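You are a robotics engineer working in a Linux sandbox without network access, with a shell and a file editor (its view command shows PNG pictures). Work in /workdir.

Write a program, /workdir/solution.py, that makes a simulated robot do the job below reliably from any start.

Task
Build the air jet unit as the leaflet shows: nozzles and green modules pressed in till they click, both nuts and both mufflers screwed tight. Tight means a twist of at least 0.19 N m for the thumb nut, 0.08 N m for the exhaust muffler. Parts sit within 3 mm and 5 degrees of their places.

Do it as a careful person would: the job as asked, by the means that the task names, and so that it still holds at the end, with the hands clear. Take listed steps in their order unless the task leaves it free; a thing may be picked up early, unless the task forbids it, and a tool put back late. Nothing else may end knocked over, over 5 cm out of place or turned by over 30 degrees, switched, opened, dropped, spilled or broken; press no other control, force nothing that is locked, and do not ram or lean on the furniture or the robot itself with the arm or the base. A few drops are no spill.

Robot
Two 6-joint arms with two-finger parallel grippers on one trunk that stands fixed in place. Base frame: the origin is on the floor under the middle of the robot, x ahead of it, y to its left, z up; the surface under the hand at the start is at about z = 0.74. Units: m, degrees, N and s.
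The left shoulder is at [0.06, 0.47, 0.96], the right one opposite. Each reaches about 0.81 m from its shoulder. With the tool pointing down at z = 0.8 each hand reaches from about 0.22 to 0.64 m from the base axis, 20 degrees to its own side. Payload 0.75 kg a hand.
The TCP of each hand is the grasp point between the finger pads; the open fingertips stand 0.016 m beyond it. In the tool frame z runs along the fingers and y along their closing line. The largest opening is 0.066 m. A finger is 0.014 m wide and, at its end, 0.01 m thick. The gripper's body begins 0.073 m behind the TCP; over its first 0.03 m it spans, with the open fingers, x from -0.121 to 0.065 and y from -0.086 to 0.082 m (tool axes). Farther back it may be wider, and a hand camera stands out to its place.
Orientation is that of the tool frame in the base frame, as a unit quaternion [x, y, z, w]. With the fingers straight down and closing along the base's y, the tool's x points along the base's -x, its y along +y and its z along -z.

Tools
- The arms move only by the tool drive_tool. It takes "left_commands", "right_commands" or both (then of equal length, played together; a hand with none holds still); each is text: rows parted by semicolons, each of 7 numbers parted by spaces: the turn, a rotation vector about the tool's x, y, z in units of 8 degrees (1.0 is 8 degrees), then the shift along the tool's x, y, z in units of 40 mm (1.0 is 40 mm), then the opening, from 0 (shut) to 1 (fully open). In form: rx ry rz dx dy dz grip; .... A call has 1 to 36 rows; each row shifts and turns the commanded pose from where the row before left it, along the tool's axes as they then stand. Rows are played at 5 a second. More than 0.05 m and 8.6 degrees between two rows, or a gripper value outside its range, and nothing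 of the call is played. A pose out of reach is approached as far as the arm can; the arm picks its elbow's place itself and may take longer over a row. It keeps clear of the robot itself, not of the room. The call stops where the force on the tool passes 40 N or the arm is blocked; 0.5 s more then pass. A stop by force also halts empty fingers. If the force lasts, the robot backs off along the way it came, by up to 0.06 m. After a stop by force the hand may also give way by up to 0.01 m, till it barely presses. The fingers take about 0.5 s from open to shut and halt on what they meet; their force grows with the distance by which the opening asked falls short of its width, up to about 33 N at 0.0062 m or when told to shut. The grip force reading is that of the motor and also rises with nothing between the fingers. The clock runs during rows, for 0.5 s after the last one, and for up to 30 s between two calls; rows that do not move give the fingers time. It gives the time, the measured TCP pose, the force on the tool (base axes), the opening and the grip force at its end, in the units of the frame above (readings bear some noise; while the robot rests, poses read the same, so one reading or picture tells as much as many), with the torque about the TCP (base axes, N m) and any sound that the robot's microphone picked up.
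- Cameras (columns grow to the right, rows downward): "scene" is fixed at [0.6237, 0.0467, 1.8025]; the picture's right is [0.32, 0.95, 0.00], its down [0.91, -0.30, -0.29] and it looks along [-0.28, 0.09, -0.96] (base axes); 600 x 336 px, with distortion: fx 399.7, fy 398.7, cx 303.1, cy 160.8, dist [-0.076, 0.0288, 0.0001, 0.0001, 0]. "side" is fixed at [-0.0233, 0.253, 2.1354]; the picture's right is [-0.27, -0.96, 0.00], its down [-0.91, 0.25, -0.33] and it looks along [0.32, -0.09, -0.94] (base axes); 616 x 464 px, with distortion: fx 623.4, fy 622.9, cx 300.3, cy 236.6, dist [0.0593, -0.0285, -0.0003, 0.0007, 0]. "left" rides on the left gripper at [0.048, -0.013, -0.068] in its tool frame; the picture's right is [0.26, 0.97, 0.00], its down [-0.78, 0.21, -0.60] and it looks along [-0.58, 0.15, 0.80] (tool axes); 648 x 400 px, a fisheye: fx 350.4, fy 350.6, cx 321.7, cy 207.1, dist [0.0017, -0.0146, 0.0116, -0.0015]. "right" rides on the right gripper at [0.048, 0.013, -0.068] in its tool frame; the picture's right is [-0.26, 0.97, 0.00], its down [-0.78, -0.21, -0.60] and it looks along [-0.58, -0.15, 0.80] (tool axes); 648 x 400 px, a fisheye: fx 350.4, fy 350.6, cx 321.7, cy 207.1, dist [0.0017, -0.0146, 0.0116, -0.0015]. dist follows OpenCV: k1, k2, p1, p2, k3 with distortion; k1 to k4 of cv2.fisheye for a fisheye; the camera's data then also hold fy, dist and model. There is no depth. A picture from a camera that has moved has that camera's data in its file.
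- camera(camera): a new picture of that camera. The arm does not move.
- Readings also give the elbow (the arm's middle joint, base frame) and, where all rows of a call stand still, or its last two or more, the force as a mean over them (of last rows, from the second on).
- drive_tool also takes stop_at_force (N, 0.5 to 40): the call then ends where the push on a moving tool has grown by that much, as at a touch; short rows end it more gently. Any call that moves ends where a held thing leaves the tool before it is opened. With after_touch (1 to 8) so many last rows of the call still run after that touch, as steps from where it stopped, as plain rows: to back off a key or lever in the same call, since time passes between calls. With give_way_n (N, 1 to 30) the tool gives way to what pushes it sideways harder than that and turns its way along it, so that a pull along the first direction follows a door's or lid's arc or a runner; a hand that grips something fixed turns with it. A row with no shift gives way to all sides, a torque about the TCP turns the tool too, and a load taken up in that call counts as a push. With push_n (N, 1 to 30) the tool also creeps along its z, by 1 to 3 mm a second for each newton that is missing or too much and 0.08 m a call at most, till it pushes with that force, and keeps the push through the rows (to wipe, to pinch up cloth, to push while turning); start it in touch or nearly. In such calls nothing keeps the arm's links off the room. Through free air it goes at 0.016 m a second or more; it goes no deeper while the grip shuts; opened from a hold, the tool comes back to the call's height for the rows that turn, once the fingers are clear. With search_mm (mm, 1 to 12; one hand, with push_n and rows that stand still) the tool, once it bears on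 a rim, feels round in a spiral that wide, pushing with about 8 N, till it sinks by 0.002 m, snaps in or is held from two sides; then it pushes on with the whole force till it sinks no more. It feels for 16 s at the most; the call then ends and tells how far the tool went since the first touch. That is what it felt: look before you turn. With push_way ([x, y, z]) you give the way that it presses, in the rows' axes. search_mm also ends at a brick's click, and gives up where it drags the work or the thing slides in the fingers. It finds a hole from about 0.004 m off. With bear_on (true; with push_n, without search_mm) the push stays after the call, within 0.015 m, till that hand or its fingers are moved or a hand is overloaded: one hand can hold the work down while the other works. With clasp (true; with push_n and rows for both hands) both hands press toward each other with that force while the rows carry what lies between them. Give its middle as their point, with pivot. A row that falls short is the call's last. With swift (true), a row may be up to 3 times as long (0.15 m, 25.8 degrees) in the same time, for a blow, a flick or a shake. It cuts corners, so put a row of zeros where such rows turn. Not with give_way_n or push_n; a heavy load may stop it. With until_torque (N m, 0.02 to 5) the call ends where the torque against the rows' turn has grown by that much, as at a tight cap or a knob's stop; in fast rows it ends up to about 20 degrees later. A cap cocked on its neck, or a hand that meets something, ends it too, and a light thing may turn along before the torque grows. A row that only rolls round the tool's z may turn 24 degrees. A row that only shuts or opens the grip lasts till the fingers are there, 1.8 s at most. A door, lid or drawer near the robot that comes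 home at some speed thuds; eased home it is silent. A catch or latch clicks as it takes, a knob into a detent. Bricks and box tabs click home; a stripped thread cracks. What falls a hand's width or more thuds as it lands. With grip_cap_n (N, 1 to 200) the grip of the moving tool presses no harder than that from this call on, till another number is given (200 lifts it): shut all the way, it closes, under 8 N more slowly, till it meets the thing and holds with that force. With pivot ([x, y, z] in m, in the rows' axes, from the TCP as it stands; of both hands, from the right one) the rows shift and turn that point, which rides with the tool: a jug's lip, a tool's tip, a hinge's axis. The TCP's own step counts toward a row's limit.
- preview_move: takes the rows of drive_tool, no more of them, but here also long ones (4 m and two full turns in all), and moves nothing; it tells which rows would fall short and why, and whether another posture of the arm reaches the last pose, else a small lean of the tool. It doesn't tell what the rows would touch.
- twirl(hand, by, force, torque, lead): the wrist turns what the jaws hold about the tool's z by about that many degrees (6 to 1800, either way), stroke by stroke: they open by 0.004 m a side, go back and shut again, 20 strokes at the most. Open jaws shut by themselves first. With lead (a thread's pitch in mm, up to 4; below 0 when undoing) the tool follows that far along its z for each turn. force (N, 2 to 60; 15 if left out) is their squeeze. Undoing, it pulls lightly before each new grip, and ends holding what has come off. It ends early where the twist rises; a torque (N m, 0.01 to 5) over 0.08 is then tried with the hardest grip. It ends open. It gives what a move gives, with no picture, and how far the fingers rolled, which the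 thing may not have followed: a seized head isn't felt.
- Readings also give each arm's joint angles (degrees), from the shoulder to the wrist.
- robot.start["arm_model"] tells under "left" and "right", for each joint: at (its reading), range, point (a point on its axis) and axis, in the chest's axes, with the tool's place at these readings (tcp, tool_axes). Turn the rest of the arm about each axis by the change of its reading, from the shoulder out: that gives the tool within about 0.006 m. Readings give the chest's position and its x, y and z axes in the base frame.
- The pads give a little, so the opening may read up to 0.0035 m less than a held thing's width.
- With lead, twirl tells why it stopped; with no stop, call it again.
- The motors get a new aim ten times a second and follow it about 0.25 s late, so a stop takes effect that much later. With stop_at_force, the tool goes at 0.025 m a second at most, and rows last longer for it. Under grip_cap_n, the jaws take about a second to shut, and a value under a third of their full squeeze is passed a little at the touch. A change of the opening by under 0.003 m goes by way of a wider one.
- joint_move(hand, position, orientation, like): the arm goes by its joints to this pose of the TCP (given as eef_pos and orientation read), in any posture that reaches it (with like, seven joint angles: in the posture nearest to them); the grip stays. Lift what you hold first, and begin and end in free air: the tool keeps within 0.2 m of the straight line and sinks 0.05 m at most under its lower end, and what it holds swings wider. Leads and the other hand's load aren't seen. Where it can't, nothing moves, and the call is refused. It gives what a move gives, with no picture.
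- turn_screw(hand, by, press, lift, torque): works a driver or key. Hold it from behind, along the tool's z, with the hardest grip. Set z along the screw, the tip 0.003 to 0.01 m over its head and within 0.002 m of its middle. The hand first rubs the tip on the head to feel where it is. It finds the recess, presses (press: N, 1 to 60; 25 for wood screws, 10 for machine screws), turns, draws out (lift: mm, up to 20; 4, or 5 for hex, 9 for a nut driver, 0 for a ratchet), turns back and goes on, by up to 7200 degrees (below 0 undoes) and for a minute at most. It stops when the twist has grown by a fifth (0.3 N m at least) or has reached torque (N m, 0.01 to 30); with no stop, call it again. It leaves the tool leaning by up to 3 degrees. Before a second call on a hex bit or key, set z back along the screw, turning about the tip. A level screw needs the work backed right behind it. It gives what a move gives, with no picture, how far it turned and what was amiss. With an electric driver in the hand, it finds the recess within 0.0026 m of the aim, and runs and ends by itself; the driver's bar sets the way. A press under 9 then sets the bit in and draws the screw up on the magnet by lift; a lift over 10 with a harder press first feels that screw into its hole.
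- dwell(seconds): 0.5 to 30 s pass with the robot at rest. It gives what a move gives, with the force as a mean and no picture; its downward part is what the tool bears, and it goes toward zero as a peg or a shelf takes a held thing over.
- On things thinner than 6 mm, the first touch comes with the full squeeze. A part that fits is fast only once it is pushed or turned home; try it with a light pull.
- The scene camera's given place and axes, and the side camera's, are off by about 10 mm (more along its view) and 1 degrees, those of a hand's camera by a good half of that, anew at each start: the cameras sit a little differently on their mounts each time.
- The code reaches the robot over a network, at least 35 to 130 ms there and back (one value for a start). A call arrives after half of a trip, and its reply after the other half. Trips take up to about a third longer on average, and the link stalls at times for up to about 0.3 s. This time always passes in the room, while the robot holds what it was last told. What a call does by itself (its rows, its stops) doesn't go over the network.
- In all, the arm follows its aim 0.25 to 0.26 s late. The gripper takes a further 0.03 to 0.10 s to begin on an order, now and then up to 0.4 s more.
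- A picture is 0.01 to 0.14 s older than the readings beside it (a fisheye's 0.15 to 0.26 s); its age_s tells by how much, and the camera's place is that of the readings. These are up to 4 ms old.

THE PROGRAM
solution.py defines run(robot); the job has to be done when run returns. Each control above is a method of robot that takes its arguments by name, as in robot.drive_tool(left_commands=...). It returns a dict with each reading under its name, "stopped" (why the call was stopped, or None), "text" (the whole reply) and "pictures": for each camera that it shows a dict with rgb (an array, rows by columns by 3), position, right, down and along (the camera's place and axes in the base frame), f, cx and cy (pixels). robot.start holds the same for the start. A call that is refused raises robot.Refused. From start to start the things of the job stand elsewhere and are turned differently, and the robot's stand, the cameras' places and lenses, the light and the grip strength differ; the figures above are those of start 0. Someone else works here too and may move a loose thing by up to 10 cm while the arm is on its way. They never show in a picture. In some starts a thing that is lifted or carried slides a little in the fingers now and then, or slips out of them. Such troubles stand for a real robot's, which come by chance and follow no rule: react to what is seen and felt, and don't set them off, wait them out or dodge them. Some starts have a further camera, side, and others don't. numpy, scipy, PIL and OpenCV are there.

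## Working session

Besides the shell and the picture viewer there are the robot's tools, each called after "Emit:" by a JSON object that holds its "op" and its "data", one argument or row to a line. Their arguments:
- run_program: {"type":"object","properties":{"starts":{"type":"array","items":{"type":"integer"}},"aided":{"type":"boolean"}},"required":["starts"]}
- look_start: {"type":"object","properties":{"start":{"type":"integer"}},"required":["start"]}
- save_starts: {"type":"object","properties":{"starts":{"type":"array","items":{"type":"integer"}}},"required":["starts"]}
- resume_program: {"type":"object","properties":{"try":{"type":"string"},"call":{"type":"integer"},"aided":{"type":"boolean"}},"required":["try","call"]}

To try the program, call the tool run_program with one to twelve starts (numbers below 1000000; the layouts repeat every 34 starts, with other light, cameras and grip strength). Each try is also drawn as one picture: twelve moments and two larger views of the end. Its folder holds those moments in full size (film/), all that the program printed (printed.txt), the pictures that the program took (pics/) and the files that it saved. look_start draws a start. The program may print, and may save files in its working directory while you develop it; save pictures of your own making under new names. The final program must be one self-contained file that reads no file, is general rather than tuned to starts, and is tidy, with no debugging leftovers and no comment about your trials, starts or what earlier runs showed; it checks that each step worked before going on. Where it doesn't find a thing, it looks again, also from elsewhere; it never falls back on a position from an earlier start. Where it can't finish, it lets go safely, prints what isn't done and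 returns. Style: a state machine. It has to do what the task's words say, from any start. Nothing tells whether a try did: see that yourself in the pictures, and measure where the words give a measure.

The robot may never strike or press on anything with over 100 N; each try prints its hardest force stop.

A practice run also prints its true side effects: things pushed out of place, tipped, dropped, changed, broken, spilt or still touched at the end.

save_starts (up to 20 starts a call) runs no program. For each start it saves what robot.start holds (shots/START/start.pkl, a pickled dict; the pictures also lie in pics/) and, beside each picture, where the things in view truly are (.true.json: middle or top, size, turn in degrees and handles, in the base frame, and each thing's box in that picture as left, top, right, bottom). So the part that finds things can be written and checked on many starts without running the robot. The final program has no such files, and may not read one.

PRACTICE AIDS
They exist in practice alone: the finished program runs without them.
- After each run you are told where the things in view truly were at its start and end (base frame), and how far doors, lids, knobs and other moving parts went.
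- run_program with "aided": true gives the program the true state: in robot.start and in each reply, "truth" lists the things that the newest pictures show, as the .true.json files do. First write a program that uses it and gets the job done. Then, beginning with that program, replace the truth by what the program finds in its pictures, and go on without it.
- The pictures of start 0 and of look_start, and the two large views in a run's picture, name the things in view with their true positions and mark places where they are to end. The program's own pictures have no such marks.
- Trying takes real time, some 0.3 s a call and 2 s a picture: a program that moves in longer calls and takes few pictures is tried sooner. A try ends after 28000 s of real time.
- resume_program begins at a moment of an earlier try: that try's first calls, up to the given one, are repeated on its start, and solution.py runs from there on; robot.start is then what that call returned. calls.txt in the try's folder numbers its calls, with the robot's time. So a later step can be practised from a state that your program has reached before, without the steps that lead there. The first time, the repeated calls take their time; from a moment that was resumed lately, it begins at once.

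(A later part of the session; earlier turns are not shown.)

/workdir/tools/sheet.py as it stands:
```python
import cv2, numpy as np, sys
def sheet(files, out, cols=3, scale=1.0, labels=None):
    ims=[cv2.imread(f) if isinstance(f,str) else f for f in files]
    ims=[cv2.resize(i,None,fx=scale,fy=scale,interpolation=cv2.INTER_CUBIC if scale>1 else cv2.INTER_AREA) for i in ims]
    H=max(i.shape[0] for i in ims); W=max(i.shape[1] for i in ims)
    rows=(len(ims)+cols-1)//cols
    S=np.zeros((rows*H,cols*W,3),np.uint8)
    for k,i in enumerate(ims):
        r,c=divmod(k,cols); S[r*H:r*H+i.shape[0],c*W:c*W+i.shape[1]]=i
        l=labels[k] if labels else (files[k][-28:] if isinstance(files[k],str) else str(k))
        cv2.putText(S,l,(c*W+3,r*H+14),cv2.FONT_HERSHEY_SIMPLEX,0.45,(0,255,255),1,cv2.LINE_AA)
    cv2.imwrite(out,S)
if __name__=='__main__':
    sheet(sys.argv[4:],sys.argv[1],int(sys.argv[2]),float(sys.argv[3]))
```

```bash
cd /workdir; cat src/j_plan.py src/k_bench.py
```

```text
from i_find import *


# --------------------------------------------------------------- planning

TILTS = (0, 6, 12, 18, 24, 30, 36, 42)
PICK_PLAY, DROP_PLAY = 14, 6
MARGINS = ((0, np.inf), (2, 8.0), (4, 1.0), (8, 0.3), (14, 0.1))
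HOP = 1.0

Grasp = namedtuple("Grasp", "at across price")


def grasp_at(kind, hold, tilt):
    """The tool's pose in a part's frame, leaning about the closing line so as to reach farther."""
    x, y, yaw, across, price = hold
    lowest = 8 * math.cos(tilt) + 7 * abs(math.sin(tilt))
    at = spot(x, y, kind.tips + lowest, yaw) @ pose(turn=TOOL_DOWN @ about(1, -tilt)) @ spot(0, 0, -8)
    return Grasp(at, across, price)


def grasps_of(kind):
    return [grasp_at(kind, hold, tilt * DEG) for hold in kind.holds for tilt in TILTS]


def twins_of(kind):
    """The turns after which a part fits as before."""
    return np.array([spot(0, 0, 0, yaw) for yaw in range(0, 360, kind.turns or 15)])


def tilt_of(tool):
    return math.pi - lean_of(tool)


def lattice(x, y, z, step):
    x, y = (np.linspace(*ends, math.ceil((ends[1] - ends[0]) / step) + 1) for ends in (x, y))
    return np.stack(np.meshgrid(x, y, [z]), -1).reshape(-1, 3)


BODY_FACE = np.vstack([lattice((-45, 45), (-86, 86), -70, 18), lattice((-121, -60), (-40, 40), -70, 18),
                       lattice((55, 68), (-30, 30), -62, 15)]) * MM
BODY_RIM = np.array([(x, side * y, z) for x, y in ((-121, 40), (-45, 86), (45, 86), (68, 30))
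                     for side in (-1, 1) for z in (-73, -103)]) * MM


def hand_points(opening):
    """Points on the fingers' skin and on the gripper's underside, for an opening in mm."""
    points = []
    for back in (0, 8, 16, 24, 34, 46, 60):
        half, thick = max(7, 5 + 0.29 * back), max(10, 2 + 0.45 * back)
        ring = lattice((-half, half), (opening / 2, opening / 2 + thick), TIP_Z - back, 14)
        points += [ring, ring * [1, -1, 1]]
    return np.vstack([np.vstack(points) * MM, BODY_FACE])


def spread_out(poses, points):
    """Each of the points in each of the poses."""
    poses = poses.astype(np.float32)
    return (poses[:, :3, :3] @ points.T.astype(np.float32) + poses[:, :3, 3:]).transpose(0, 2, 1)


class Room:
    """What stands in the hands' way: the known things as a map of heights, and the edge of the bare bench."""

    def __init__(self, bodies, airspace):
        self.airspace = airspace.ravel()
        top = np.full(BENCH_SHAPE, TABLE, np.float32)
        for corners in sorted((apply(at, s.corners) for solids, at in bodies for s in solids), key=lambda c: c[:, 2].max()):
            cv2.fillConvexPoly(top, convex_patch(corners), float(corners[:, 2].max() + MM), shift=4)
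        self.tops = [(cv2.dilate(top, disc(margin * MM)).ravel(), price) for margin, price in MARGINS]
        self.ceiling = top.max()

    def crowding(self, poses, points):
        """The price of bringing these points so near the known things, for each pose."""
        spread = spread_out(poses, points)
        which, low = np.nonzero(spread[..., 2] < self.ceiling)
        spread = spread[which, low]
        cells, price = cell_of(spread), np.zeros(len(poses))
        for top, dearness in self.tops:
            price[np.unique(which[top[cells] > spread[:, 2]])] += dearness
        return price

    def overhang(self, poses, points=BODY_RIM):
        """How far the gripper stands out beyond the bare bench; the leaflet behind it leans away."""
        rim = spread_out(poses, points)
        rim[..., 0] -= 0.25 * (rim[..., 2] - TABLE)
        return -self.airspace[cell_of(rim)].min(1)

    def price(self, arm, poses, opening):
        """How awkward each of these tool poses is for an arm; inf where it can't be taken."""
        span = span_of(arm.shoulder, poses)
        price = np.full(len(poses), np.inf)
        near = np.flatnonzero(span < 0.597)
        q = inverse(arm.shoulder, poses[near]) - arm.offsets()
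        elbow_out = np.sin(q[:, 1]) * np.sin(q[:, 0]) * arm.side * UPPER_ARM[2] * (q[:, 1] < 0)
        q = np.abs(q) / DEG
        able = ((q[:, 2] < 84) & (q[:, 3] < 70) & (q[:, 4] > 14) & (q[:, 4] < 120) & (q[:, 5] < np.minimum(166, 172 - q[:, 3]))
                & (elbow_out < 0.085))
        near, q = near[able], q[able]
        rim = spread_out(poses[near], BODY_RIM)
        price[near] = (0.5 * ramp(span[near], 0.58, 0.597) ** 2 + 0.1 * (q[:, 5] / 180) ** 2 + 0.3 * ramp(q[:, 4], 30, 14)
                       + self.crowding(poses[near], hand_points(opening))
                       + (np.maximum(self.overhang(poses[near]) + 0.02, 0) / 0.03) ** 2
                       + 3 * ramp(rim[..., 0].min(1), 0.22, 0.17))
        return price


class Route:
    """The cheapest way for a part into its seat: directly, or set down and taken anew on the way."""

    def __init__(self, arms, room, kind, seat, stands):
        self.arms, self.room, self.kind, self.seat = arms, room, kind, seat
        self.grasps, self.twins = grasps_of(kind), twins_of(kind)
        yaws = np.array([spot(0, 0, 0, yaw) for yaw in range(0, kind.turns or 1, 15)])
        stands = (stands[:, None] @ yaws).reshape(-1, 4, 4)
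        self.stands = stands[room.crowding(stands, self.footprint()) < 0.35]
        self.direct = {arm: np.array([self.seating(arm, grasp).min() for grasp in self.grasps]) for arm in arms}
        self.onward, self.from_stand = self.direct, None

    def footprint(self):
        corners = np.vstack([solid.corners for solid in self.kind.solids]) / MM
        return lattice(*zip(corners.min(0)[:2] - 2, corners.max(0)[:2] + 2), 2.5, 8) * MM

    def prices(self, arm, places, grasp, play):
        """The price of a grasp on a part at each of these places, for each of its twins."""
        poses = (places[:, None] @ (self.twins @ grasp.at)).reshape(-1, 4, 4)
        price = self.room.price(arm, poses, min(grasp.across + play, FULL_OPENING / MM)).reshape(len(places), -1)
        return price + grasp.price + 0.25 * (tilt_of(grasp.at) / (30 * DEG)) ** 2

    def seating(self, arm, grasp):
        """Seating wants an upright hand, and rather the one that knows the manifold."""
        return (self.prices(arm, (self.seat @ spot(0, 0, 0 if self.kind.fastening == "click" else min(self.kind.entry, 6)))[None], grasp, DROP_PLAY)[0] + 2 * grasp.price
                + (tilt_of(grasp.at) / (18 * DEG)) ** 2 + (0.7 if arm is not self.arms[0] else 0))

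    def allow_stands(self):
        """Works out what it costs to go on from each stand, and so with each grasp."""
        at_stand = {arm: np.array([self.prices(arm, self.stands, grasp, PICK_PLAY).min(1) for grasp in self.grasps])
                    for arm in self.arms}
        for _ in range(2):
            self.from_stand = HOP + np.min([(at_stand[arm] + self.onward[arm][:, None]).min(0) for arm in self.arms], axis=0)
            self.onward = {arm: np.minimum(self.direct[arm], (at_stand[arm] + self.from_stand).min(1)) for arm in self.arms}

    def pick(self, place):
        """The best way to take the part from a place: price, arm, grasp, and the twin turn that it is taken by."""
        taking = {arm: np.array([self.prices(arm, place[None], grasp, PICK_PLAY)[0] for grasp in self.grasps])
                  for arm in self.arms}

        def best():
            totals = [(taking[arm] + self.onward[arm][:, None], arm) for arm in self.arms]
            total, arm = min(totals, key=lambda pair: pair[0].min())
            k, twin = np.unravel_index(total.argmin(), total.shape)
            return total.min(), arm, self.grasps[k], self.twins[twin]

        if best()[0] > HOP and self.from_stand is None and len(self.stands):
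            self.allow_stands()
        return best()

    def drop(self, arm, grasp):
        """Where to bring the part with the grasp that it is held by: price, place, and whether that is its seat."""
        price = self.seating(arm, grasp)
        choice = (price.min(), self.seat @ self.twins[price.argmin()], True)
        if choice[0] > HOP and len(self.stands):
            if self.from_stand is None:
                self.allow_stands()
            price = self.prices(arm, self.stands, grasp, DROP_PLAY) + self.from_stand[:, None]
            k, twin = np.unravel_index(price.argmin(), price.shape)
            if price.min() < choice[0]:
                choice = (price.min(), self.stands[k] @ self.twins[twin], False)
        return choice


Strokes = namedtuple("Strokes", "arm grasp first last")


def arcs(arm, room, seat, grasp):
    """The stretches of clockwise turn about a seat, in degrees, through which an arm can keep a grasp."""
    turns = np.arange(0, 720, 5)
    poses = np.array([seat @ spot(0, 0, 0, -turn) @ grasp.at for turn in turns])
    able = np.r_[False, room.price(arm, poses, grasp.across + 10) < 6, False]
    ends = np.flatnonzero(np.diff(able)).reshape(-1, 2)
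    return [(turns[first], turns[last - 1]) for first, last in ends]


def plan_strokes(arms, room, kind, seat):
    """The way of working a threaded part with the longest strokes; an upright hand need only roll."""
    plans = [((last - first) * (0.9 if arm is not arms[0] else 1) / (1 + (tilt > 0) + tilt / 20), Strokes(arm, grasp, first, last))
             for tilt, grasp in zip(TILTS, grasps_of(kind)) for arm in arms for first, last in arcs(arm, room, seat, grasp)
             if last - first >= 30]
    if not plans:
        raise Setback("no hand can turn the " + kind.name)
    return max(plans, key=lambda plan: plan[0])[1]
from j_plan import *


# ------------------------------------------------- moving about and looking

TRANSIT = TABLE + 0.125
SWEEP = [np.array([x, y, TABLE]) for x in (0.36, 0.6) for y in (-0.25, 0.0, 0.25, 0.5)]
# Views that tell an arm's errors: the tool's height (m), roll and pitch (degrees), and the opening (mm).
CALIBRATION = ((0.19, 0, 0, 66), (0.14, 60, 0, 46), (0.14, -60, 0, 26), (0.16, 0, -20, 10), (0.13, 120, 0, 66))


def raised(T, by):
    return shifted(T, UP * by * MM)


class Bench:
    """The things on the table, and the ways of moving among them and of finding them."""

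    def __init__(self, robot):
        self.robot, self.belief = robot, Belief()
        self.arms = [Arm(robot, self.belief, name) for name in SIDES]
        for arm in self.arms:
            arm.relax()
        self.parked, self.things, self.avoided = set(), [], []
        self.known = np.zeros((0, 3))
        self.overview, self.overview_fresh, self.overview_error = None, False, np.eye(4)
        self.table = np.ones(BENCH_SHAPE, np.uint8)
        self.airspace = np.ones(BENCH_SHAPE)

    def bodies(self, but=None):
        """All that is known to stand on the table, but for one thing or one part."""
        return [body for thing in self.things if thing is not but for body in thing.bodies(but=but)]

    def room(self, but=None):
        return Room(self.bodies(but) + self.avoided, self.airspace)

    def nearest_arm(self, point):
        return min(self.arms, key=lambda arm: norm((point - arm.shoulder)[:2]))

    def way(self, arm, target):
        """Poses that lead over everything on the table to a target, and keep the hand from what stands around it."""
        start, room = arm.tool(), Room([], self.airspace)
        if norm((target - start)[:2, 3]) < 0.012 and norm(spin_vector(inv(start) @ target)) < 6 * DEG:
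            return [target]
        high = [within_reach(arm.shoulder, shifted(T, UP * max(TRANSIT - T[2, 3], 0))) for T in (start, target)]
        points = np.vstack([BODY_RIM, corners_of([Body(arm.load.kind.solids, arm.load.at)])]) if arm.load else BODY_RIM
        out = room.overhang(np.array([glide(arm.shoulder, *high, k / 12) for k in range(13)]), points)
        detour = []
        if out.max() > max(out[0], out[-1], -0.015) + 0.005:
            inward = [np.array([0.36, 0.2 * arm.side, T[2, 3]]) - T[:3, 3] for T in high]
            detour = [shifted(T, unit(way) * min(norm(way), 0.14)) for T, way in zip(high, inward)]
            log("   detour", out)  # DEV
        return [high[0], high[0], *detour, high[1], high[1], target]

    def park(self, arm):
        """Folds an arm away over the robot's own stand."""
        if arm not in self.parked:
            facing = about(2, -88 * DEG * arm.side)
            arm.move(*self.way(arm, pose(arm.shoulder + facing @ [0.25, 0, -0.04], facing @ TOOL_DOWN)))
            self.parked.add(arm)

    def travel(self, arm, target, roughly=False):
        """Brings a hand to rest at a pose, or roughly as near as it reaches; the other arm makes room first."""
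        for other in self.arms:
            if other is not arm:
                self.park(other)
        self.parked.discard(arm)
        if not arm.go(*self.way(arm, target), rest=1):
            if arm.stopped or not roughly:
                raise Setback("the %s hand was stopped on its way" % arm.name)
            arm.drive([STILL] * 2)

    def view(self, arm, point, height, roll=0, pitch=0):
        """Takes a picture of a point, from as near above it as the hand can safely get."""
        out = point - arm.shoulder
        turn = about(2, math.atan2(out[1], out[0]) + roll * DEG) @ TOOL_DOWN @ about(1, pitch * DEG)
        ideal = pose(point * [1, 1, 0] + turn[:, 0] * [0.035, 0.035, 0] + UP * (TABLE + height), turn)
        shifts = lattice((-0.3, 0.3), (-0.3, 0.3), 0, 0.02)
        poses = np.array([shifted(ideal, shift) for shift in shifts])
        price = Room([], self.airspace).price(arm, poses, 66) + (np.linalg.norm(shifts, axis=1) / 0.06) ** 2
        self.travel(arm, poses[price.argmin()], roughly=True)
        return arm.shoot()

    def look_down(self):
        """Takes the overhead picture, with both arms out of its way."""
        for arm in self.arms:
            self.park(arm)
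        self.arms[0].drive([STILL])
        self.overview, self.overview_fresh = Picture(self.robot.camera(camera="scene")["pictures"]["scene"]), True
        self.chart()

    def overview_camera(self):
        return self.overview_error @ self.overview.given

    def register_overview(self):
        """Corrects the overhead camera's pose by the things that the hands have placed."""
        pivot = pose(corners_of(self.bodies()).mean(0))
        fit = match(self.overview, self.overview.given, self.bodies(), (), pivot, spread_of((18, 18, 12), (0.5, 0.5, 1)))
        log("   overview", fit.score, fit.count, fit.step[:3] / MM, fit.step[3:] / DEG)  # DEV
        if good(fit, 0.4):
            self.overview_error = inv(pivot @ nudge(fit.step) @ inv(pivot))
        self.known = corners_of(self.bodies())
        self.chart()

    def chart(self):
        self.table = bare_table(TopView(self.overview, self.overview_camera(), TABLE), self.known)
        self.airspace = airspace_over(self.table)

    def stands(self):
        """Places on the bare table where a part might be set down."""
        inner = cv2.erode(self.table, disc(0.016))[::10, ::10] > 0
        return [pose(point) for point in bench_points(TABLE)[::10, ::10][inner] if point[0] < 0.62]

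    def taken(self, at):
        """Whether a known thing stands at that place."""
        point = at[:3, 3] + UP * 7 * MM
        return any(solid.distance(apply(inv(T), point[None]))[0] < 4 * MM for solids, T in self.bodies() for solid in solids)

    def on_table(self, at):
        outline = convex_patch(bench_points(TABLE)[self.table > 0])
        return cv2.pointPolygonTest(outline, ((at[:2, 3] - BENCH_LOW)[::-1] / CELL * 16).tolist(), True) * CELL / 16 > -0.03

    def confirm(self, thing, guess):
        """Looks closely at where a thing may be; if it is there or near, it is known from then on."""
        arm = self.nearest_arm(guess[:3, 3])
        if not arm.load:
            arm.set_opening(66)
        picture = self.view(arm, guess[:3, 3], 0.15 if thing.single else 0.2)
        near = [at for at in sightings(picture, arm.camera(), arm.shades(), thing, 0.35) if norm((at - guess)[:3, 3]) < 0.16]
        fits = []
        for at in [at for at in [guess, *near] if not self.taken(at)][:5]:
            thing.put(at, 8, 6)
            fits.append((at, fit_thing(arm, picture, thing, self.bodies())[2]))
        for at, _ in sorted((pair for pair in fits if good(pair[1])), key=lambda pair: -merit(pair[1])):
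            thing.put(at, 8, 6)
            if observe(arm, picture, thing, self.bodies()) and not self.taken(thing.at()):
                self.things.append(thing)
                self.known = np.vstack([self.known, corners_of(thing.bodies())])
                self.chart()
                log("found", thing.kind.name, thing.at()[:2, 3] / MM, yaw_of(thing.at()) / DEG)  # DEV
                return True
        return False

    def views(self):
        """Pictures to search in, each with its camera and what shades it: from overhead, then from the hands."""
        if self.overview_fresh:
            yield self.overview, self.overview_camera(), ()
        self.look_down()
        yield self.overview, self.overview_camera(), ()
        for point in SWEEP:
            arm = self.nearest_arm(point)
            yield self.view(arm, point, 0.22), arm.camera(), arm.shades()

    def find(self, thing, last=None):
        """Searches for a thing, first around where it last was, till a hand's camera has seen it closely."""
        if thing in self.things:
            self.things.remove(thing)
        if last is not None and self.confirm(thing, last):
            return True
        for view in self.views():
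            guesses = [at for at in sightings(*view, thing) if self.on_table(at) and not self.taken(at)]
            if any(self.confirm(thing, guess) for guess in guesses[:3]):
                return True
        return False

    def calibrate(self):
        """Works out each arm's joint errors and its camera's place, from pictures of the known things."""
        shots = []
        for arm in self.arms:
            near, far = sorted(self.things, key=lambda thing: norm((thing.at()[:3, 3] - arm.shoulder)[:2]))
            for thing, (height, roll, pitch, opening) in [*((near, view) for view in CALIBRATION), (far, CALIBRATION[0])]:
                arm.set_opening(opening)
                shots.append((arm, thing, self.view(arm, thing.at()[:3, 3], height, roll, pitch), arm.joints, arm.width))
            arm.mount, score = find_mount(nominal_mount(arm.side), [(shot[2], shot[4]) for shot in shots if shot[0] is arm])
            log("mount", arm.name, score, step_of(inv(nominal_mount(arm.side)) @ arm.mount) / np.repeat([MM, DEG], 3))  # DEV
        now = [(arm, arm.joints, arm.width) for arm in self.arms]
        for _ in range(2):
            for arm in self.arms:
                self.belief.doubt(arm.errors, JOINT_ERROR)
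            for thing in self.things:
                thing.put(thing.at(), 20, 3)
            missed = 0
            for arm, thing, picture, arm.joints, arm.width in shots:
                self.belief.fade(arm.wander, WANDER, 0)
                missed += not observe(arm, picture, thing, self.bodies(but=thing))
            log("offsets", *[arm.offsets() / DEG for arm in self.arms], *[t.at()[:2, 3] / MM for t in self.things])  # DEV
        for arm, arm.joints, arm.width in now:
            self.belief.fade(arm.wander, WANDER, 0)
        return missed <= 1

    def look(self, arm, thing):
        """A picture from where the hand is, to learn from a thing in it; None if that is no longer there."""
        picture = arm.shoot()
        for shift, turn, least in ((0.3, 0.1, 0.5), (6, 3, 0.55)):
            thing.loosen(shift, turn * (3 if thing.single else 1))
            if observe(arm, picture, thing, self.bodies(but=thing), least):
                return picture
        return None
```

```bash
cd /workdir; cat src/l_job.py
```

```text
from k_bench import *


# ------------------------------------------------------------------ the job

Task = namedtuple("Task", "action kind seat")
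MOST_SETBACKS = 8
SQUEEZE = {NUT.name: 200, MUFFLER.name: 24}


def leaflet():
    """The leaflet's steps. The nuts go down loosely, then tight by turns, so that the bar stays level."""
    tasks = []
    for kind in (NOZZLE, VALVE, BAR, NUT, MODULE, MUFFLER):
        seats = [seat for other, seat in UNIT_SEATS if other is kind]
        tasks += [Task("fit", kind, seat) for seat in seats]
        if kind is NUT:
            tasks += [Task("run down", kind, seat) for seat in seats[:1]]
            tasks += [Task("tighten", kind, seat) for seat in seats[::-1] + seats[1:]]
        elif kind is MUFFLER:
            tasks += [Task("tighten", kind, seat) for seat in seats[::-1]]
    return tasks


class Job:
    """The state machine: each state does one step, checks it, and returns the next state."""

    def __init__(self, robot):
        self.robot, self.bench, self.tasks = robot, Bench(robot), leaflet()
        self.unit = Thing(self.bench.belief, MANIFOLD, [])
        self.tray = Thing(self.bench.belief, TRAY, [Part(kind, at) for kind, at in TRAY_SEATS])
        self.ready, self.setbacks, self.why = False, 0, None
        self.arm = self.bench.arms[0]
        self.thing = self.part = self.grasp = self.twin = self.place = self.lost = None

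    def run(self):
        state = self.survey
        while state:
            log("STATE", state.__name__, "call", self.robot.n, "t", self.robot.t, *([self.task.action, self.task.kind.name] if self.tasks else []))  # DEV
            try:
                state = state()
            except Exception as why:
                if not isinstance(why, Setback): import traceback; say(traceback.format_exc()[-700:])  # DEV
                say("SETBACK call", self.robot.n, state.__name__, why)  # DEV
                self.why, self.setbacks = str(why), self.setbacks + 1
                if state == self.give_up:
                    break
                state = self.recover if self.setbacks <= MOST_SETBACKS else self.give_up

    @property
    def task(self):
        return self.tasks[0]

    def task_done(self):
        self.tasks.pop(0)
        self.setbacks = 0
        return self.choose

    def route(self, but=None):
        kind, at = self.task.kind, self.unit.at()
        ledges = [at @ ledge for ledge in UNIT_LEDGES] if kind.name not in (VALVE.name, BAR.name) else []
        return Route(self.bench.arms, self.bench.room(but), kind, at @ self.task.seat, np.array(self.bench.stands() + ledges))

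    def spare_parts(self, kind):
        return [(thing, part) for thing in self.bench.things for part in thing.parts if part.kind is kind and not part.seated]

    def seated_part(self, seat):
        return next(part for part in self.unit.parts if part.seated and norm((part.at - seat)[:2, 3]) < 4 * MM
                    and part.kind is self.task.kind)

    def height(self):
        """How far, in mm, the held part is above the place that it is brought to."""
        return (self.arm.load_at() - self.unit.at() @ self.place)[2, 3] / MM

    def holding_at(self, height):
        """The tool's pose that holds the part so many mm above the place that it is brought to."""
        return raised(self.unit.at() @ self.place, height) @ inv(self.arm.load.at)

    def look_at_unit(self):
        """Sees the manifold and what the hand holds in one picture."""
        picture = self.bench.look(self.arm, self.unit)
        if picture is None:
            self.lost = self.unit
            raise Setback("the manifold is not where it was")
        if self.arm.load:
            observe_load(self.arm, picture, self.bench.bodies())
        return picture

    # -- getting to know the bench

    def survey(self):
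        self.bench.things.clear()
        self.bench.look_down()
        for thing in (self.unit, self.tray):
            if not self.bench.find(thing):
                raise Setback("the %s was not found" % thing.kind.name)
        return self.calibrate

    def calibrate(self):
        if not self.bench.calibrate():
            raise Setback("the pictures of the manifold and the tray disagree")
        self.bench.register_overview()
        self.ready = True
        return self.take_stock

    def take_stock(self):
        for task in self.tasks:
            if task.action == "fit" and not any(task.kind is kind for kind, _ in TRAY_SEATS):
                self.bench.find(Thing(self.bench.belief, task.kind))
        dump(self)  # DEV
        return self.choose

    def search(self):
        thing, self.lost = self.lost, None
        if not (self.bench.find(thing, thing.at()) if thing else self.bench.find(Thing(self.bench.belief, self.task.kind))):
            raise Setback("the %s was not found" % (thing or self.task).kind.name)
        return self.carry if self.arm.load else self.choose

    # -- taking a part

    def choose(self):
        if not self.tasks:
            return self.inspect
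        if self.task.action != "fit":
            return self.screw
        spares = self.spare_parts(self.task.kind)
        spares = [pair for pair in spares if pair[0] is self.unit] or spares
        if not spares:
            return self.search
        plans = []
        for thing, part in sorted(spares, key=lambda pair: norm((pair[0].at() @ pair[1].at)[:3, 3] - self.bench.arms[0].shoulder)):
            plans.append((*self.route(but=part).pick(thing.at() @ part.at), thing, part))
            if plans[-1][0] < 4:
                break
        price, self.arm, self.grasp, self.twin, self.thing, self.part = min(plans, key=lambda plan: plan[0])
        log("   pick", price, self.arm.name, "tilt", tilt_of(self.grasp.at) / DEG, "across", self.grasp.across, self.gripping()[:3, 3] / MM)  # DEV
        if price == np.inf:
            raise Setback("no hand can take a " + self.task.kind.name)
        return self.approach

    def gripping(self):
        return self.thing.at() @ self.part.at @ self.twin @ self.grasp.at

    def approach(self):
        arm, planned = self.arm, self.gripping()
        arm.set_opening(self.grasp.across + PICK_PLAY)
        self.bench.travel(arm, raised(planned, 35))
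        picture = self.bench.look(arm, self.thing)
        if picture is None:
            self.lost = self.thing
            raise Setback("the %s is not where it was" % self.thing.kind.name)
        if not self.thing.single:
            seen = observe_part(arm, picture, self.part.kind, self.thing.at() @ self.part.at,
                                self.bench.bodies(but=self.part), spread_of((0.7, 0.7, 0.2), (0.5, 0.5, 2)))
            if seen is not None:
                self.part.at = inv(self.thing.at()) @ seen
        moved = step_of(inv(planned) @ self.gripping())
        return self.choose if norm(moved[:3]) > 6 * MM or norm(moved[3:]) > 6 * DEG else self.grip

    def grip(self):
        arm, part, target = self.arm, self.part, self.gripping()
        if norm(arm.miss(target)[:2]) > 2.5 * MM:
            arm.move(raised(target, 30))
        arm.move(raised(target, 1), stride=0.012, stop_at_force=18)
        arm.settle(target, within=(1.2, 1.3, 1.5))
        self.bench.overview_fresh = False
        if not arm.shut_on(self.grasp.across):
            if arm.width < 4 * MM and not self.thing.single and self.setbacks > 1:
                self.thing.parts.remove(part)
            raise Setback("the fingers did not get the " + part.kind.name)
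        at = inv(arm.tool()) @ self.thing.at() @ part.at @ self.twin
        at[1, 3] = inv(self.grasp.at)[1, 3]
        arm.load = Load(part.kind, at, at)
        self.thing.parts.remove(part)
        if self.thing.single:
            self.bench.things.remove(self.thing)
        arm.snapped, self.place = False, self.task.seat
        if self.in_mouth():
            self.place = min((self.place @ twin for twin in twins_of(part.kind)), key=lambda at: abs(yaw_of(inv(self.unit.at() @ at) @ arm.load_at())))
            return self.sink_bar if part.kind is BAR else self.sink
        return self.lift

    def lift(self):
        arm, start = self.arm, self.arm.tool()
        arm.move(raised(start, 4), raised(start, 8), raised(start, 12), raised(start, 16), raised(start, 45), rest=2)
        observe_load(arm, arm.shoot(), self.bench.bodies())
        return self.carry

    def carry(self):
        arm, grasp = self.arm, self.grasp
        slid = step_of(grasp.at @ arm.load.at)
        if norm(slid[:3]) > 3 * MM or norm(slid[3:]) > 5 * DEG:
            log("   slid", slid / np.repeat([MM, DEG], 3))  # DEV
            grasp = self.grasp = grasp._replace(at=inv(arm.load.at))
        price, place, final = self.route().drop(arm, grasp)
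        log("   drop", price, place[:3, 3] / MM, final)  # DEV
        if price == np.inf:
            raise Setback("there is no place for the " + arm.load.kind.name)
        self.place = inv(self.unit.at()) @ place
        return self.align if final else self.set_down

    # -- putting it down

    def lower(self, floor):
        """Lowers the held part in short stages, till it bears on something or is down at that height."""
        arm, aim = self.arm, self.height()
        while self.height() > floor + 1:
            aim = min(aim - 1.5, max(aim - 4.5, floor - 1))
            arm.go(raised(arm.tool(), aim - self.height()), stride=0.0025, free=False)
            log("   lower", aim, self.height(), arm.force)  # DEV
            if self.height() - aim > (1.5 if arm.force[2] > 5 else 7):
                break

    def let_go(self):
        arm = self.arm
        arm.open_to(self.grasp.across + DROP_PLAY + 2)
        arm.move(raised(arm.tool(), 40), stride=0.012, rest=2)

    def set_down(self):
        arm, kind, on_unit = self.arm, self.task.kind, self.place[2, 3] > 0.01
        self.bench.travel(arm, self.holding_at(20))
        if on_unit:
            self.look_at_unit()
        else:
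            observe_load(arm, arm.shoot(), self.bench.bodies())
        arm.move(self.holding_at(5), stride=0.005, stop_at_force=18)
        arm.settle(self.holding_at(4), arm.load.at[:3, 3], within=(2, 1.5, 3), tries=4)
        self.lower(-2)
        if self.height() > 3.5:
            self.bench.avoided.append(Body([rod(0, 0, 0, 30, 50, None)], self.unit.at() @ self.place))
            raise Setback("something is in the way of the " + kind.name)
        at = arm.load_at()
        at = flat(*at[:2, 3], TABLE + self.place[2, 3], yaw_of(at))
        self.let_go()
        if on_unit:
            self.unit.parts.append(Part(kind, inv(self.unit.at()) @ at))
            return self.choose
        thing = Thing(self.bench.belief, kind)
        thing.put(at, 1.5, 2)
        self.bench.things.append(thing)
        if self.bench.look(arm, thing) is None:
            self.lost = thing
            raise Setback("the %s did not stay where it was put" % kind.name)
        return self.choose

    def align(self):
        arm, rim = self.arm, self.task.kind.rim
        self.bench.travel(arm, self.holding_at(rim + 12))
        self.look_at_unit()
        arm.move(self.holding_at(rim + 3), stride=0.005)
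        within = (0.6 if self.task.kind.fastening in ("pins", "studs") else 0.9, 1.8, 0.2 if self.task.kind is BAR else 1.0)
        for _ in range(3):
            arm.settle(self.holding_at(rim + 2.5), arm.load.at[:3, 3], within)
            arm.drive([STILL])
            self.look_at_unit()
            miss = arm.miss(self.holding_at(rim + 2.5), arm.load.at[:3, 3])
            log("   aligned", miss / np.repeat([MM, DEG], 3))  # DEV
            if norm(miss[:2]) < (within[0] + 0.4) * MM and abs(miss[5]) < 1.5 * within[2] * DEG:
                break
        arm.snapped = False
        return self.sink_bar if self.task.kind is BAR else self.sink

    def press(self, force, search=None):
        """Pushes the held part straight down, feeling for the mouth within so many mm."""
        way = [float(v) for v in -self.arm.tool()[2, :3]]
        self.arm.drive([STILL] * (3 if search else 10), push_n=force, push_way=way, **({"search_mm": search} if search else {}))
        log("   pressed", force, self.height())  # DEV

    def off_place(self):
        """The held part's pose, counted from the place that it is brought to."""
        return inv(self.unit.at() @ self.place) @ self.arm.load_at()

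    def in_mouth(self):
        """Whether the held part has entered its seat."""
        off = inv(self.unit.at() @ self.task.seat) @ self.arm.load_at()
        square = self.task.kind is not BAR or abs(wrap(yaw_of(off), math.pi)) < 2 * DEG
        return square and norm(off[:2, 3]) < 4 * MM and off[2, 3] / MM < self.task.kind.entry + 3

    def glance(self):
        """Corrects the places of the manifold and of the held part, if a picture shows them."""
        picture = self.bench.look(self.arm, self.unit)
        if picture:
            observe_load(self.arm, picture, self.bench.bodies())
        log("   sunk", step_of(self.off_place()) / np.repeat([MM, DEG], 3))  # DEV

    def check_entry(self):
        self.glance()
        if not self.in_mouth():
            raise Setback("the %s did not go into its seat" % self.task.kind.name)

    def sink(self):
        kind = self.task.kind
        self.lower(kind.entry - 2)
        if kind.fastening == "click":
            return self.click
        for search in (3, 4):
            if self.height() > kind.entry + 0.4 * min(kind.rim - kind.entry, 6):
                self.press(7, search)
                self.lower(kind.entry - 2)
        self.check_entry()
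        return self.start_thread if kind.fastening == "thread" else self.release

    def rub(self, *offsets):
        """Slides the held part, under a light push, through these level offsets from its place."""
        frame, off = self.unit.at() @ self.place, self.off_place()
        hold = inv(frame @ flat(*off[:2, 3], 0, yaw_of(off))) @ raised(self.arm.tool(), -3.5)
        self.arm.go(*(frame @ offset @ hold for offset in offsets), stride=0.0007, free=False)
        log("   rubbed", self.height(), self.arm.force)  # DEV

    def sink_bar(self):
        """Works the bar down over both studs: along them while it lies on both, swinging once one end is on."""
        for attempt in range(7):
            self.lower(-2)
            self.glance()
            off = self.off_place()
            ends = apply(off, [(x * MM, 0, 0) for x in STUDS])[:, 2] / MM
            log("   ends", ends)  # DEV
            if ends.max() < 3.5 or (ends.max() < 15 and attempt > 4):
                break
            self.arm.relax()
            if ends.max() < 15:
                self.press(7, 2)
            elif ends.min() > 17:
                self.rub(*(spot(x, (0, 0.8, -0.8)[attempt % 3], 0) for x in (0, -3, 3, 0)))
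            else:
                x = STUDS[ends.argmin()]
                along = off[0, 3] / MM + (0, 1, -1)[attempt % 3]
                self.rub(*(spot(along + x, 0, 0, yaw) @ spot(-x, 0, 0) for yaw in (0, 1, -1, 0)))
        self.check_entry()
        return self.release

    def click(self):
        for force, search in ((20, 3), (28, 3), (30, None)):
            if not self.arm.snapped:
                self.press(force, search)
            if self.arm.snapped:
                break
            self.check_entry()
        return self.release

    def start_thread(self):
        """Gives the part a first turn before it is let go."""
        arm, at = self.arm, self.unit.at() @ self.place
        last = max((last for first, last in arcs(arm, self.bench.room(), at, self.grasp) if first == 0), default=0)
        if last:
            self.turn(min(last, 320), until_torque=0.1)
        return self.release

    def release(self):
        self.let_go()
        return self.review

    def review(self):
        """Looks whether the part is in its seat; if it only stands there, it is the next to be taken."""
        kind, seat = self.task.kind, self.task.seat
        expected = raised(seat, kind.entry if kind.fastening == "thread" else 0)
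        seen = self.see_seated(kind, expected)
        if seen is None:
            self.bench.view(self.arm, (self.unit.at() @ seat)[:3, 3], 0.125, roll=50)
            seen = self.see_seated(kind, expected)
        snapped = kind.fastening == "click" and self.arm.snapped
        if seen is None and not snapped:
            raise Setback("the %s is not in its seat" % kind.name)
        part = Part(kind, seen)
        self.unit.parts.append(part)
        if not snapped and not self.in_place(seen, expected, 1.5 if kind.fastening == "click" else 3):
            raise Setback("the %s is not down in its seat" % kind.name)
        part.at, part.seated = expected, True
        return self.task_done()

    def see_seated(self, kind, expected, but=None):
        """The pose on the manifold in which a new picture shows a part, or None."""
        picture = self.look_at_unit()
        for lift in (0, 5, 10):
            seen = observe_part(self.arm, picture, kind, self.unit.at() @ raised(expected, lift),
                                self.bench.bodies(but=but), spread_of((1, 1, 2), (2, 2, 1.5)))
            if seen is not None:
                return inv(self.unit.at()) @ seen
        return None

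    @staticmethod
    def in_place(at, seat, above=3):
        off = inv(seat) @ at
        return norm(off[:2, 3]) < 3 * MM and off[2, 3] < above * MM and lean_of(off) < 5 * DEG

    # -- screwing

    def turn(self, by, **options):
        """Turns the hand clockwise about the seat's axis, by so many degrees; False if it is stopped."""
        arm, tool = self.arm, self.arm.tool()
        if tilt_of(self.grasp.at) < 4 * DEG:
            count = math.ceil(abs(by) / 24)
            options = options if by > 0 else {}
            return arm.drive([np.r_[0, 0, 0, 0, 0, by / count * DEG]] * count, **options)
        axis, count = pose((self.unit.at() @ self.task.seat)[:3, 3]), math.ceil(abs(by) / 6)
        return arm.go(*(axis @ spot(0, 0, 0, -by * (k + 1) / count) @ inv(axis) @ tool for k in range(count)), free=False)

    def stroke(self, length):
        """One clockwise stroke, slow once the twist rises: how far it went and the most twist that it met."""
        arm, kind, upright = self.arm, self.task.kind, tilt_of(self.grasp.at) < 4 * DEG
        done, most, creep = 0, 0.0, 0
        while done < length - 3 and most < kind.twist + 0.17:
            before = yaw_of(arm.tool() @ inv(self.grasp.at))
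            by = min(length - done, 4 if creep else 10 if done == 0 else 360 if upright else 25)
            free = self.turn(by, **({"until_torque": kind.twist / 2} if by > 10 else {}))
            done += by if free else max(1, (before - yaw_of(arm.tool() @ inv(self.grasp.at)) + 0.2) % (2 * math.pi) / DEG - 11)
            most = max(most, arm.twist)
            creep = 8 if not free or arm.twist > 0.15 else max(creep - 1, 0)
            log("     turn", by, done, free, "twist", arm.twist, arm.force)  # DEV
        return done, most

    def screw(self):
        kind, seat, part = self.task.kind, self.task.seat, self.seated_part(self.task.seat)
        arm, self.grasp, first, last = plan_strokes(self.bench.arms, self.bench.room(but=part), kind, self.unit.at() @ seat)
        log("   strokes", arm.name, tilt_of(self.grasp.at) / DEG, first, last)  # DEV
        self.arm, opening = arm, self.grasp.across + 10

        def start():
            return self.unit.at() @ part.at @ spot(0, 0, 0, -first) @ self.grasp.at

        arm.set_opening(opening)
        self.bench.travel(arm, raised(start(), 30))
        self.look_at_unit()
        arm.move(raised(start(), 1), stride=0.012, stop_at_force=18)
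        self.look_at_unit()
        turns, firm = 0.0, 0
        while True:
            arm.settle(start(), apply(inv(self.grasp.at), (0, 0, (kind.tips + 6) * MM)), within=(1.0, 1.5, 8), tries=4)
            if not arm.shut_on(self.grasp.across, grip_cap_n=SQUEEZE[kind.name]):
                raise Setback("the fingers did not get the " + kind.name)
            done, most = self.stroke(last - first)
            arm.set_opening(opening)
            arm.drive([STILL] * 2, grip_cap_n=200)
            turns, firm = turns + done / 360, firm + (most > kind.twist + 0.11)
            height = max((part.at - seat)[2, 3] / MM - done / 360, 0)
            part.at = raised(seat, height)
            log("   stroke", done, most, "turns", turns, "height", height)  # DEV
            if most >= kind.twist + 0.17 or firm > 1 or (self.task.action == "run down" and height < 1.6):
                break
            if turns > kind.entry + 6:
                raise Setback("the %s does not get tight" % kind.name)
            self.turn(-done)
        arm.move(raised(arm.tool(), 25), stride=0.012, rest=2)
        seen = self.see_seated(kind, part.at, but=part)
        if self.task.action == "tighten":
            if seen is None or not self.in_place(seen, seat):
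                raise Setback("the %s is not down in its seat" % kind.name)
            part.at = seat
        return self.task_done()

    # -- troubles and the end

    def recover(self):
        """Frees the hand upward, and takes the job up again where it stands."""
        arm, seating = self.arm, False
        if arm.load and arm.width < 4 * MM:
            seating = norm((arm.load_at() - self.unit.at() @ self.task.seat)[:3, 3]) < 0.04
            arm.load = None
        elif arm.load and self.in_mouth():
            return self.release
        if not arm.load and arm.grip < 0.1:
            arm.set_opening(max(arm.width / MM, self.grasp.across if self.grasp else 0) + 10)
            arm.drive([STILL] * 2, grip_cap_n=200)
        arm.move(shifted(arm.tool(), UP * max(TRANSIT - arm.tool()[2, 3], 0)), stride=0.012, rest=2)
        if not self.ready:
            return self.survey
        return self.search if self.lost else self.carry if arm.load else self.review if seating else self.choose

    def inspect(self):
        """A last look at every seat."""
        self.arm = arm = self.bench.arms[0]
        arm.set_opening(66)
        unseen = list(self.unit.parts)
        for x, roll in ((-75, 0), (0, 0), (75, 0), (75, 90), (-75, 90), (-75, -90), (75, -90)):
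            picture = self.bench.view(arm, apply(self.unit.at(), (x * MM, 0, 0)), 0.15, roll)
            if not observe(arm, picture, self.unit):
                continue
            for part in list(unseen):
                at = self.unit.at() @ part.at
                seen = observe_part(arm, picture, part.kind, at, self.bench.bodies(but=part), spread_of(1, 1.5))
                if seen is not None and self.in_place(seen, at):
                    unseen.remove(part)
            if not unseen:
                break
        for part in unseen:
            print("Not seen in its seat at the end: a", part.kind.name)
        return self.finish

    def finish(self):
        for arm in self.bench.arms:
            self.bench.park(arm)
        return None

    def give_up(self):
        """Says what is left, puts down what the hand holds, and clears the bench."""
        print("Stopped, since %s. Not done: %s." % (self.why, ", ".join("%s %s" % (t.action, t.kind.name) for t in self.tasks)))
        arm = self.arm
        if arm.load:
            arm.go(shifted(arm.tool(), UP * (TABLE - arm.load_at()[2, 3])), stride=0.005, stop_at_force=10)
            arm.open_to(self.grasp.across + 10)
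        return self.finish() if arm.go(shifted(arm.tool(), UP * 0.06), stride=0.012) else None


def run(robot):
    robot = Spy(robot)  # DEV
    robot.Refused = robot.r.Refused  # DEV
    job = Job(robot)  # DEV
    job.run()  # DEV
    return say("END calls", robot.n, "t", robot.t, "pics", COUNT[0], "left", len(job.tasks))  # DEV
    Job(robot).run()
```

```bash
cd /workdir; cat src/_dev.py; ls runs | tail -40; cat tools/lg.sh tools/pic.py tools/ed.py
```

```text
import pickle, time, os
import numpy as np, cv2
DATA = []
np.set_printoptions(suppress=True, linewidth=200)
LOG = {}
def log(*a):
    if 'f' not in LOG: LOG['f'] = open('log.txt', 'w')
    print(*[np.round(x, 2) if isinstance(x, (np.ndarray, float, np.floating)) else x for x in a], file=LOG['f'], flush=True)
def say(*a):
    log(*a); print(*[np.round(x, 2) if isinstance(x, (np.ndarray, float, np.floating)) else x for x in a], flush=True)
def extra(reply):
    return ' | '.join(l for l in reply['text'].split('\n') if l and not l.startswith(('left_', 'right_', 'chest', 't:', 'left joints', 'right joints', 'truth')))
COUNT = [0]
def overlay(picture, tag, scale=1.0):
    im = np.clip(picture.rgb[..., ::-1] * 255, 0, 255).astype(np.uint8)
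    if scale != 1: im = cv2.resize(im, None, fx=scale, fy=scale, interpolation=cv2.INTER_CUBIC)
    im = np.ascontiguousarray(im)
    for pixels, good in picture.marks:
        for u, k in zip(pixels, good):
            cv2.circle(im, tuple(int(v) for v in ((u + .5) * scale - .5) * 16), 12, (0, 255, 0) if k else (255, 0, 255), -1, cv2.LINE_AA, 4)
    if tag: cv2.imwrite('o%03d_%s.jpg' % (getattr(picture, 'number', 0), tag), im, [1, 85])
    return im
class Spy:
    """Counts calls and keeps what is needed to look at the pictures offline."""
    def __init__(s, robot): s.r, s.start, s.n, s.t, s.truth = robot, robot.start, 0, 0, None
    def __getattr__(s, name):
        f = getattr(s.r, name)
        def call(**k):
            r = f(**k); s.n += 1; s.t = r.get('t', s.t); s.truth = r.get('truth', s.truth)
            if 'heard' in r['text']: log('      [%d]' % s.n, [l for l in r['text'].split('\n') if 'heard' in l])
            return r
        return call
SHOTS = []
def shot(arm, picture):
    if SHOTS: overlay(SHOTS.pop(), 'p')
    COUNT[0] += 1; picture.number = COUNT[0]; SHOTS.append(picture)
    log('   pic', picture.number, 'call', arm.robot.n if hasattr(arm.robot, 'n') else 0, arm.name)
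def dump(job):
    b = job.bench
    pickle.dump(dict(overview=b.overview.__dict__, error=b.overview_error, known=b.known, things=[(t.kind.name, t.at()) for t in b.things]), open('bench.pkl', 'wb'))
003_start0
004_start0
005_start0
005_start13
005_start7
005_start9
006_start5
007_start2
008_start2
008_start22
008_start3
008_start31
009_start2
010_start2
011_start2
011_start31
012_start2
012_start31
013_start2
013_start31
014_start5
015_start1
015_start4
015_start6
015_start8
016_start5
017_start1
017_start10
017_start11
017_start14
017_start15
017_start4
017_start6
017_start8
018_start11
018_start14
018_start19
018_start4
#!/bin/bash
# lg.sh run from to [width]: log between two call numbers, without joint lines
awk -v a=$2 -v b=$3 '/^ +J /{n=$2; next} /^STATE/{n=$4} n>=a && n<=b' /workdir/runs/$1/log.txt | sed 's/the commanded pose is now the measured one//; s/ tool went since the first touch//' | cut -c1-${4:-150}
import sys,json,glob; sys.path[:0]=['/workdir/src','/workdir/tools']
from k_bench import *
from PIL import Image
from sheet import sheet
def load(path):
    j=json.load(open(path+'.json')); j['rgb']=np.array(Image.open(path+'.png').convert('RGB')); return Picture(j)
def pics(run,cam=''):
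    return sorted((p[:-4] for p in glob.glob(f'/workdir/runs/{run}/pics/*{cam}.png')),key=lambda p:int(p.split('/')[-1].split('_')[0]))
def flatview(p,known=np.zeros((0,3))):
    v=TopView(p,p.given,TABLE)
    t=bare_table(v,known)
    im=np.clip(v.rgb[...,::-1]*255*v.seen[...,None],0,255).astype(np.uint8).copy()
    c,_=cv2.findContours(t,cv2.RETR_LIST,cv2.CHAIN_APPROX_NONE); cv2.drawContours(im,c,-1,(0,255,255),1)
    return np.ascontiguousarray(im[::-1,::-1])
import re
KINDS={k.name:k for k in (NOZZLE,VALVE,BAR,NUT,MODULE,MUFFLER,MANIFOLD,TRAY)}
def nums(l): return np.array(re.findall(r'-?\d+\.?\d*(?:e-?\d+)?',l),float)
def shot_of(run,number):
    """picture, approximate true camera pose, tool, width, manifold pose for the run's hand picture of that number"""
    L=open(f'/workdir/runs/{run}/log.txt').read().split('\n')
    mounts={l.split()[1]:nominal_mount(SIDES[l.split()[1]])@nudge(nums(l)[1:]*np.repeat([MM,DEG],3)) for l in L if l.startswith('mount')}
    o=nums([l for l in L if l.startswith('offsets')][-1]); off=dict(left=o[:6]*DEG,right=o[6:12]*DEG)
    yaw=nums([l for l in L if l.startswith('found manifold')][0])[2]*DEG
    k=next(i for i,l in enumerate(L) if l.startswith('   pic %d '%number)); hand=L[k].split()[-1]
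    j=[l for l in L[:k] if re.match(r' +J \d+ '+hand[0],l)][-1]; v=nums(j)
    tool=forward(np.array([.06,.47*SIDES[hand],.96]),v[2:8]*DEG+off[hand])
    P=[p for p in pics(run) if p.endswith(('left','right')) and not p.split('/')[-1].startswith('000')]
    return load(P[number-1]),tool@mounts[hand],tool,v[-1]*MM,flat(o[12]*MM,o[13]*MM,TABLE,yaw),mounts[hand]
def unit_bodies(at,upto): return [Body(MANIFOLD.solids,at)]+[Body(k.solids,at@s) for k,s in UNIT_SEATS[:upto]]
import re
def sub(f,a,b,n=1):
    s=open('/workdir/src/'+f).read(); assert s.count(a)>=1,(f,a); 
    if n==1: assert s.count(a)==1,(f,a,s.count(a))
    open('/workdir/src/'+f,'w').write(s.replace(a,b))
```

```bash
cd /workdir; cat runs/018_start11/printed.txt | cut -c1-200 | head -30; grep -n "STATE" runs/018_start11/log.txt | head -60
```

```text
TRIAL (0, 0, 0) 32 14/-12 13/-16 19/-30 21/-28 21/-30 19/-30 18/-30 17/-30
SETBACK call 146 sink_bar the bar did not go into its seat
TRIAL (1.8, 0, 0) 34 20/-22 21/-27 20/-28 20/-29 19/-30 19/-29 18/-29 18/-29
SETBACK call 191 sink_bar the bar did not go into its seat
TRIAL (-1.8, 0, 0) 35 22/-21 22/-23 21/-24 21/-26 21/-27 20/-29 19/-29 19/-29
SETBACK call 248 sink_bar the bar did not go into its seat
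SETBACK call 249 carry there is no place for the bar
SETBACK call 250 carry there is no place for the bar
SETBACK call 251 carry there is no place for the bar
SETBACK call 252 carry there is no place for the bar
SETBACK call 253 carry there is no place for the bar
SETBACK call 254 carry there is no place for the bar
Stopped, since there is no place for the bar. Not done: fit bar.
3:STATE survey call 2 t 1.7 fit nozzle
38:STATE calibrate call 16 t 29.7 fit nozzle
108:STATE take_stock call 56 t 108.2 fit nozzle
188:STATE choose call 73 t 150.5 fit bar
190:STATE approach call 73 t 150.5 fit bar
196:STATE choose call 76 t 160.0 fit bar
198:STATE approach call 76 t 160.0 fit bar
203:STATE grip call 79 t 166.8 fit bar
211:STATE lift call 84 t 173.3 fit bar
215:STATE carry call 86 t 175.6 fit bar
217:STATE set_down call 86 t 175.6 fit bar
230:STATE choose call 94 t 187.6 fit bar
232:STATE approach call 94 t 187.6 fit bar
237:STATE grip call 97 t 192.6 fit bar
243:STATE lift call 100 t 196.9 fit bar
247:STATE carry call 102 t 199.2 fit bar
249:STATE align call 102 t 199.2 fit bar
272:STATE sink_bar call 114 t 212.1 fit bar
361:STATE recover call 146 t 294.8 fit bar
363:STATE carry call 147 t 297.5 fit bar
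366:STATE align call 147 t 297.5 fit bar
383:STATE sink_bar call 157 t 308.7 fit bar
473:STATE recover call 191 t 363.9 fit bar
475:STATE carry call 192 t 366.8 fit bar
478:STATE align call 192 t 366.8 fit bar
514:STATE sink_bar call 213 t 387.7 fit bar
606:STATE recover call 248 t 443.9 fit bar
608:STATE carry call 249 t 446.7 fit bar
612:STATE recover call 249 t 446.7 fit bar
614:STATE carry call 250 t 449.5 fit bar
617:STATE recover call 250 t 449.5 fit bar
619:STATE carry call 251 t 452.1 fit bar
622:STATE recover call 251 t 452.1 fit bar
624:STATE carry call 252 t 454.7 fit bar
627:STATE recover call 252 t 454.7 fit bar
629:STATE carry call 253 t 457.4 fit bar
632:STATE recover call 253 t 457.4 fit bar
634:STATE carry call 254 t 460.0 fit bar
637:STATE give_up call 254 t 460.0 fit bar
```

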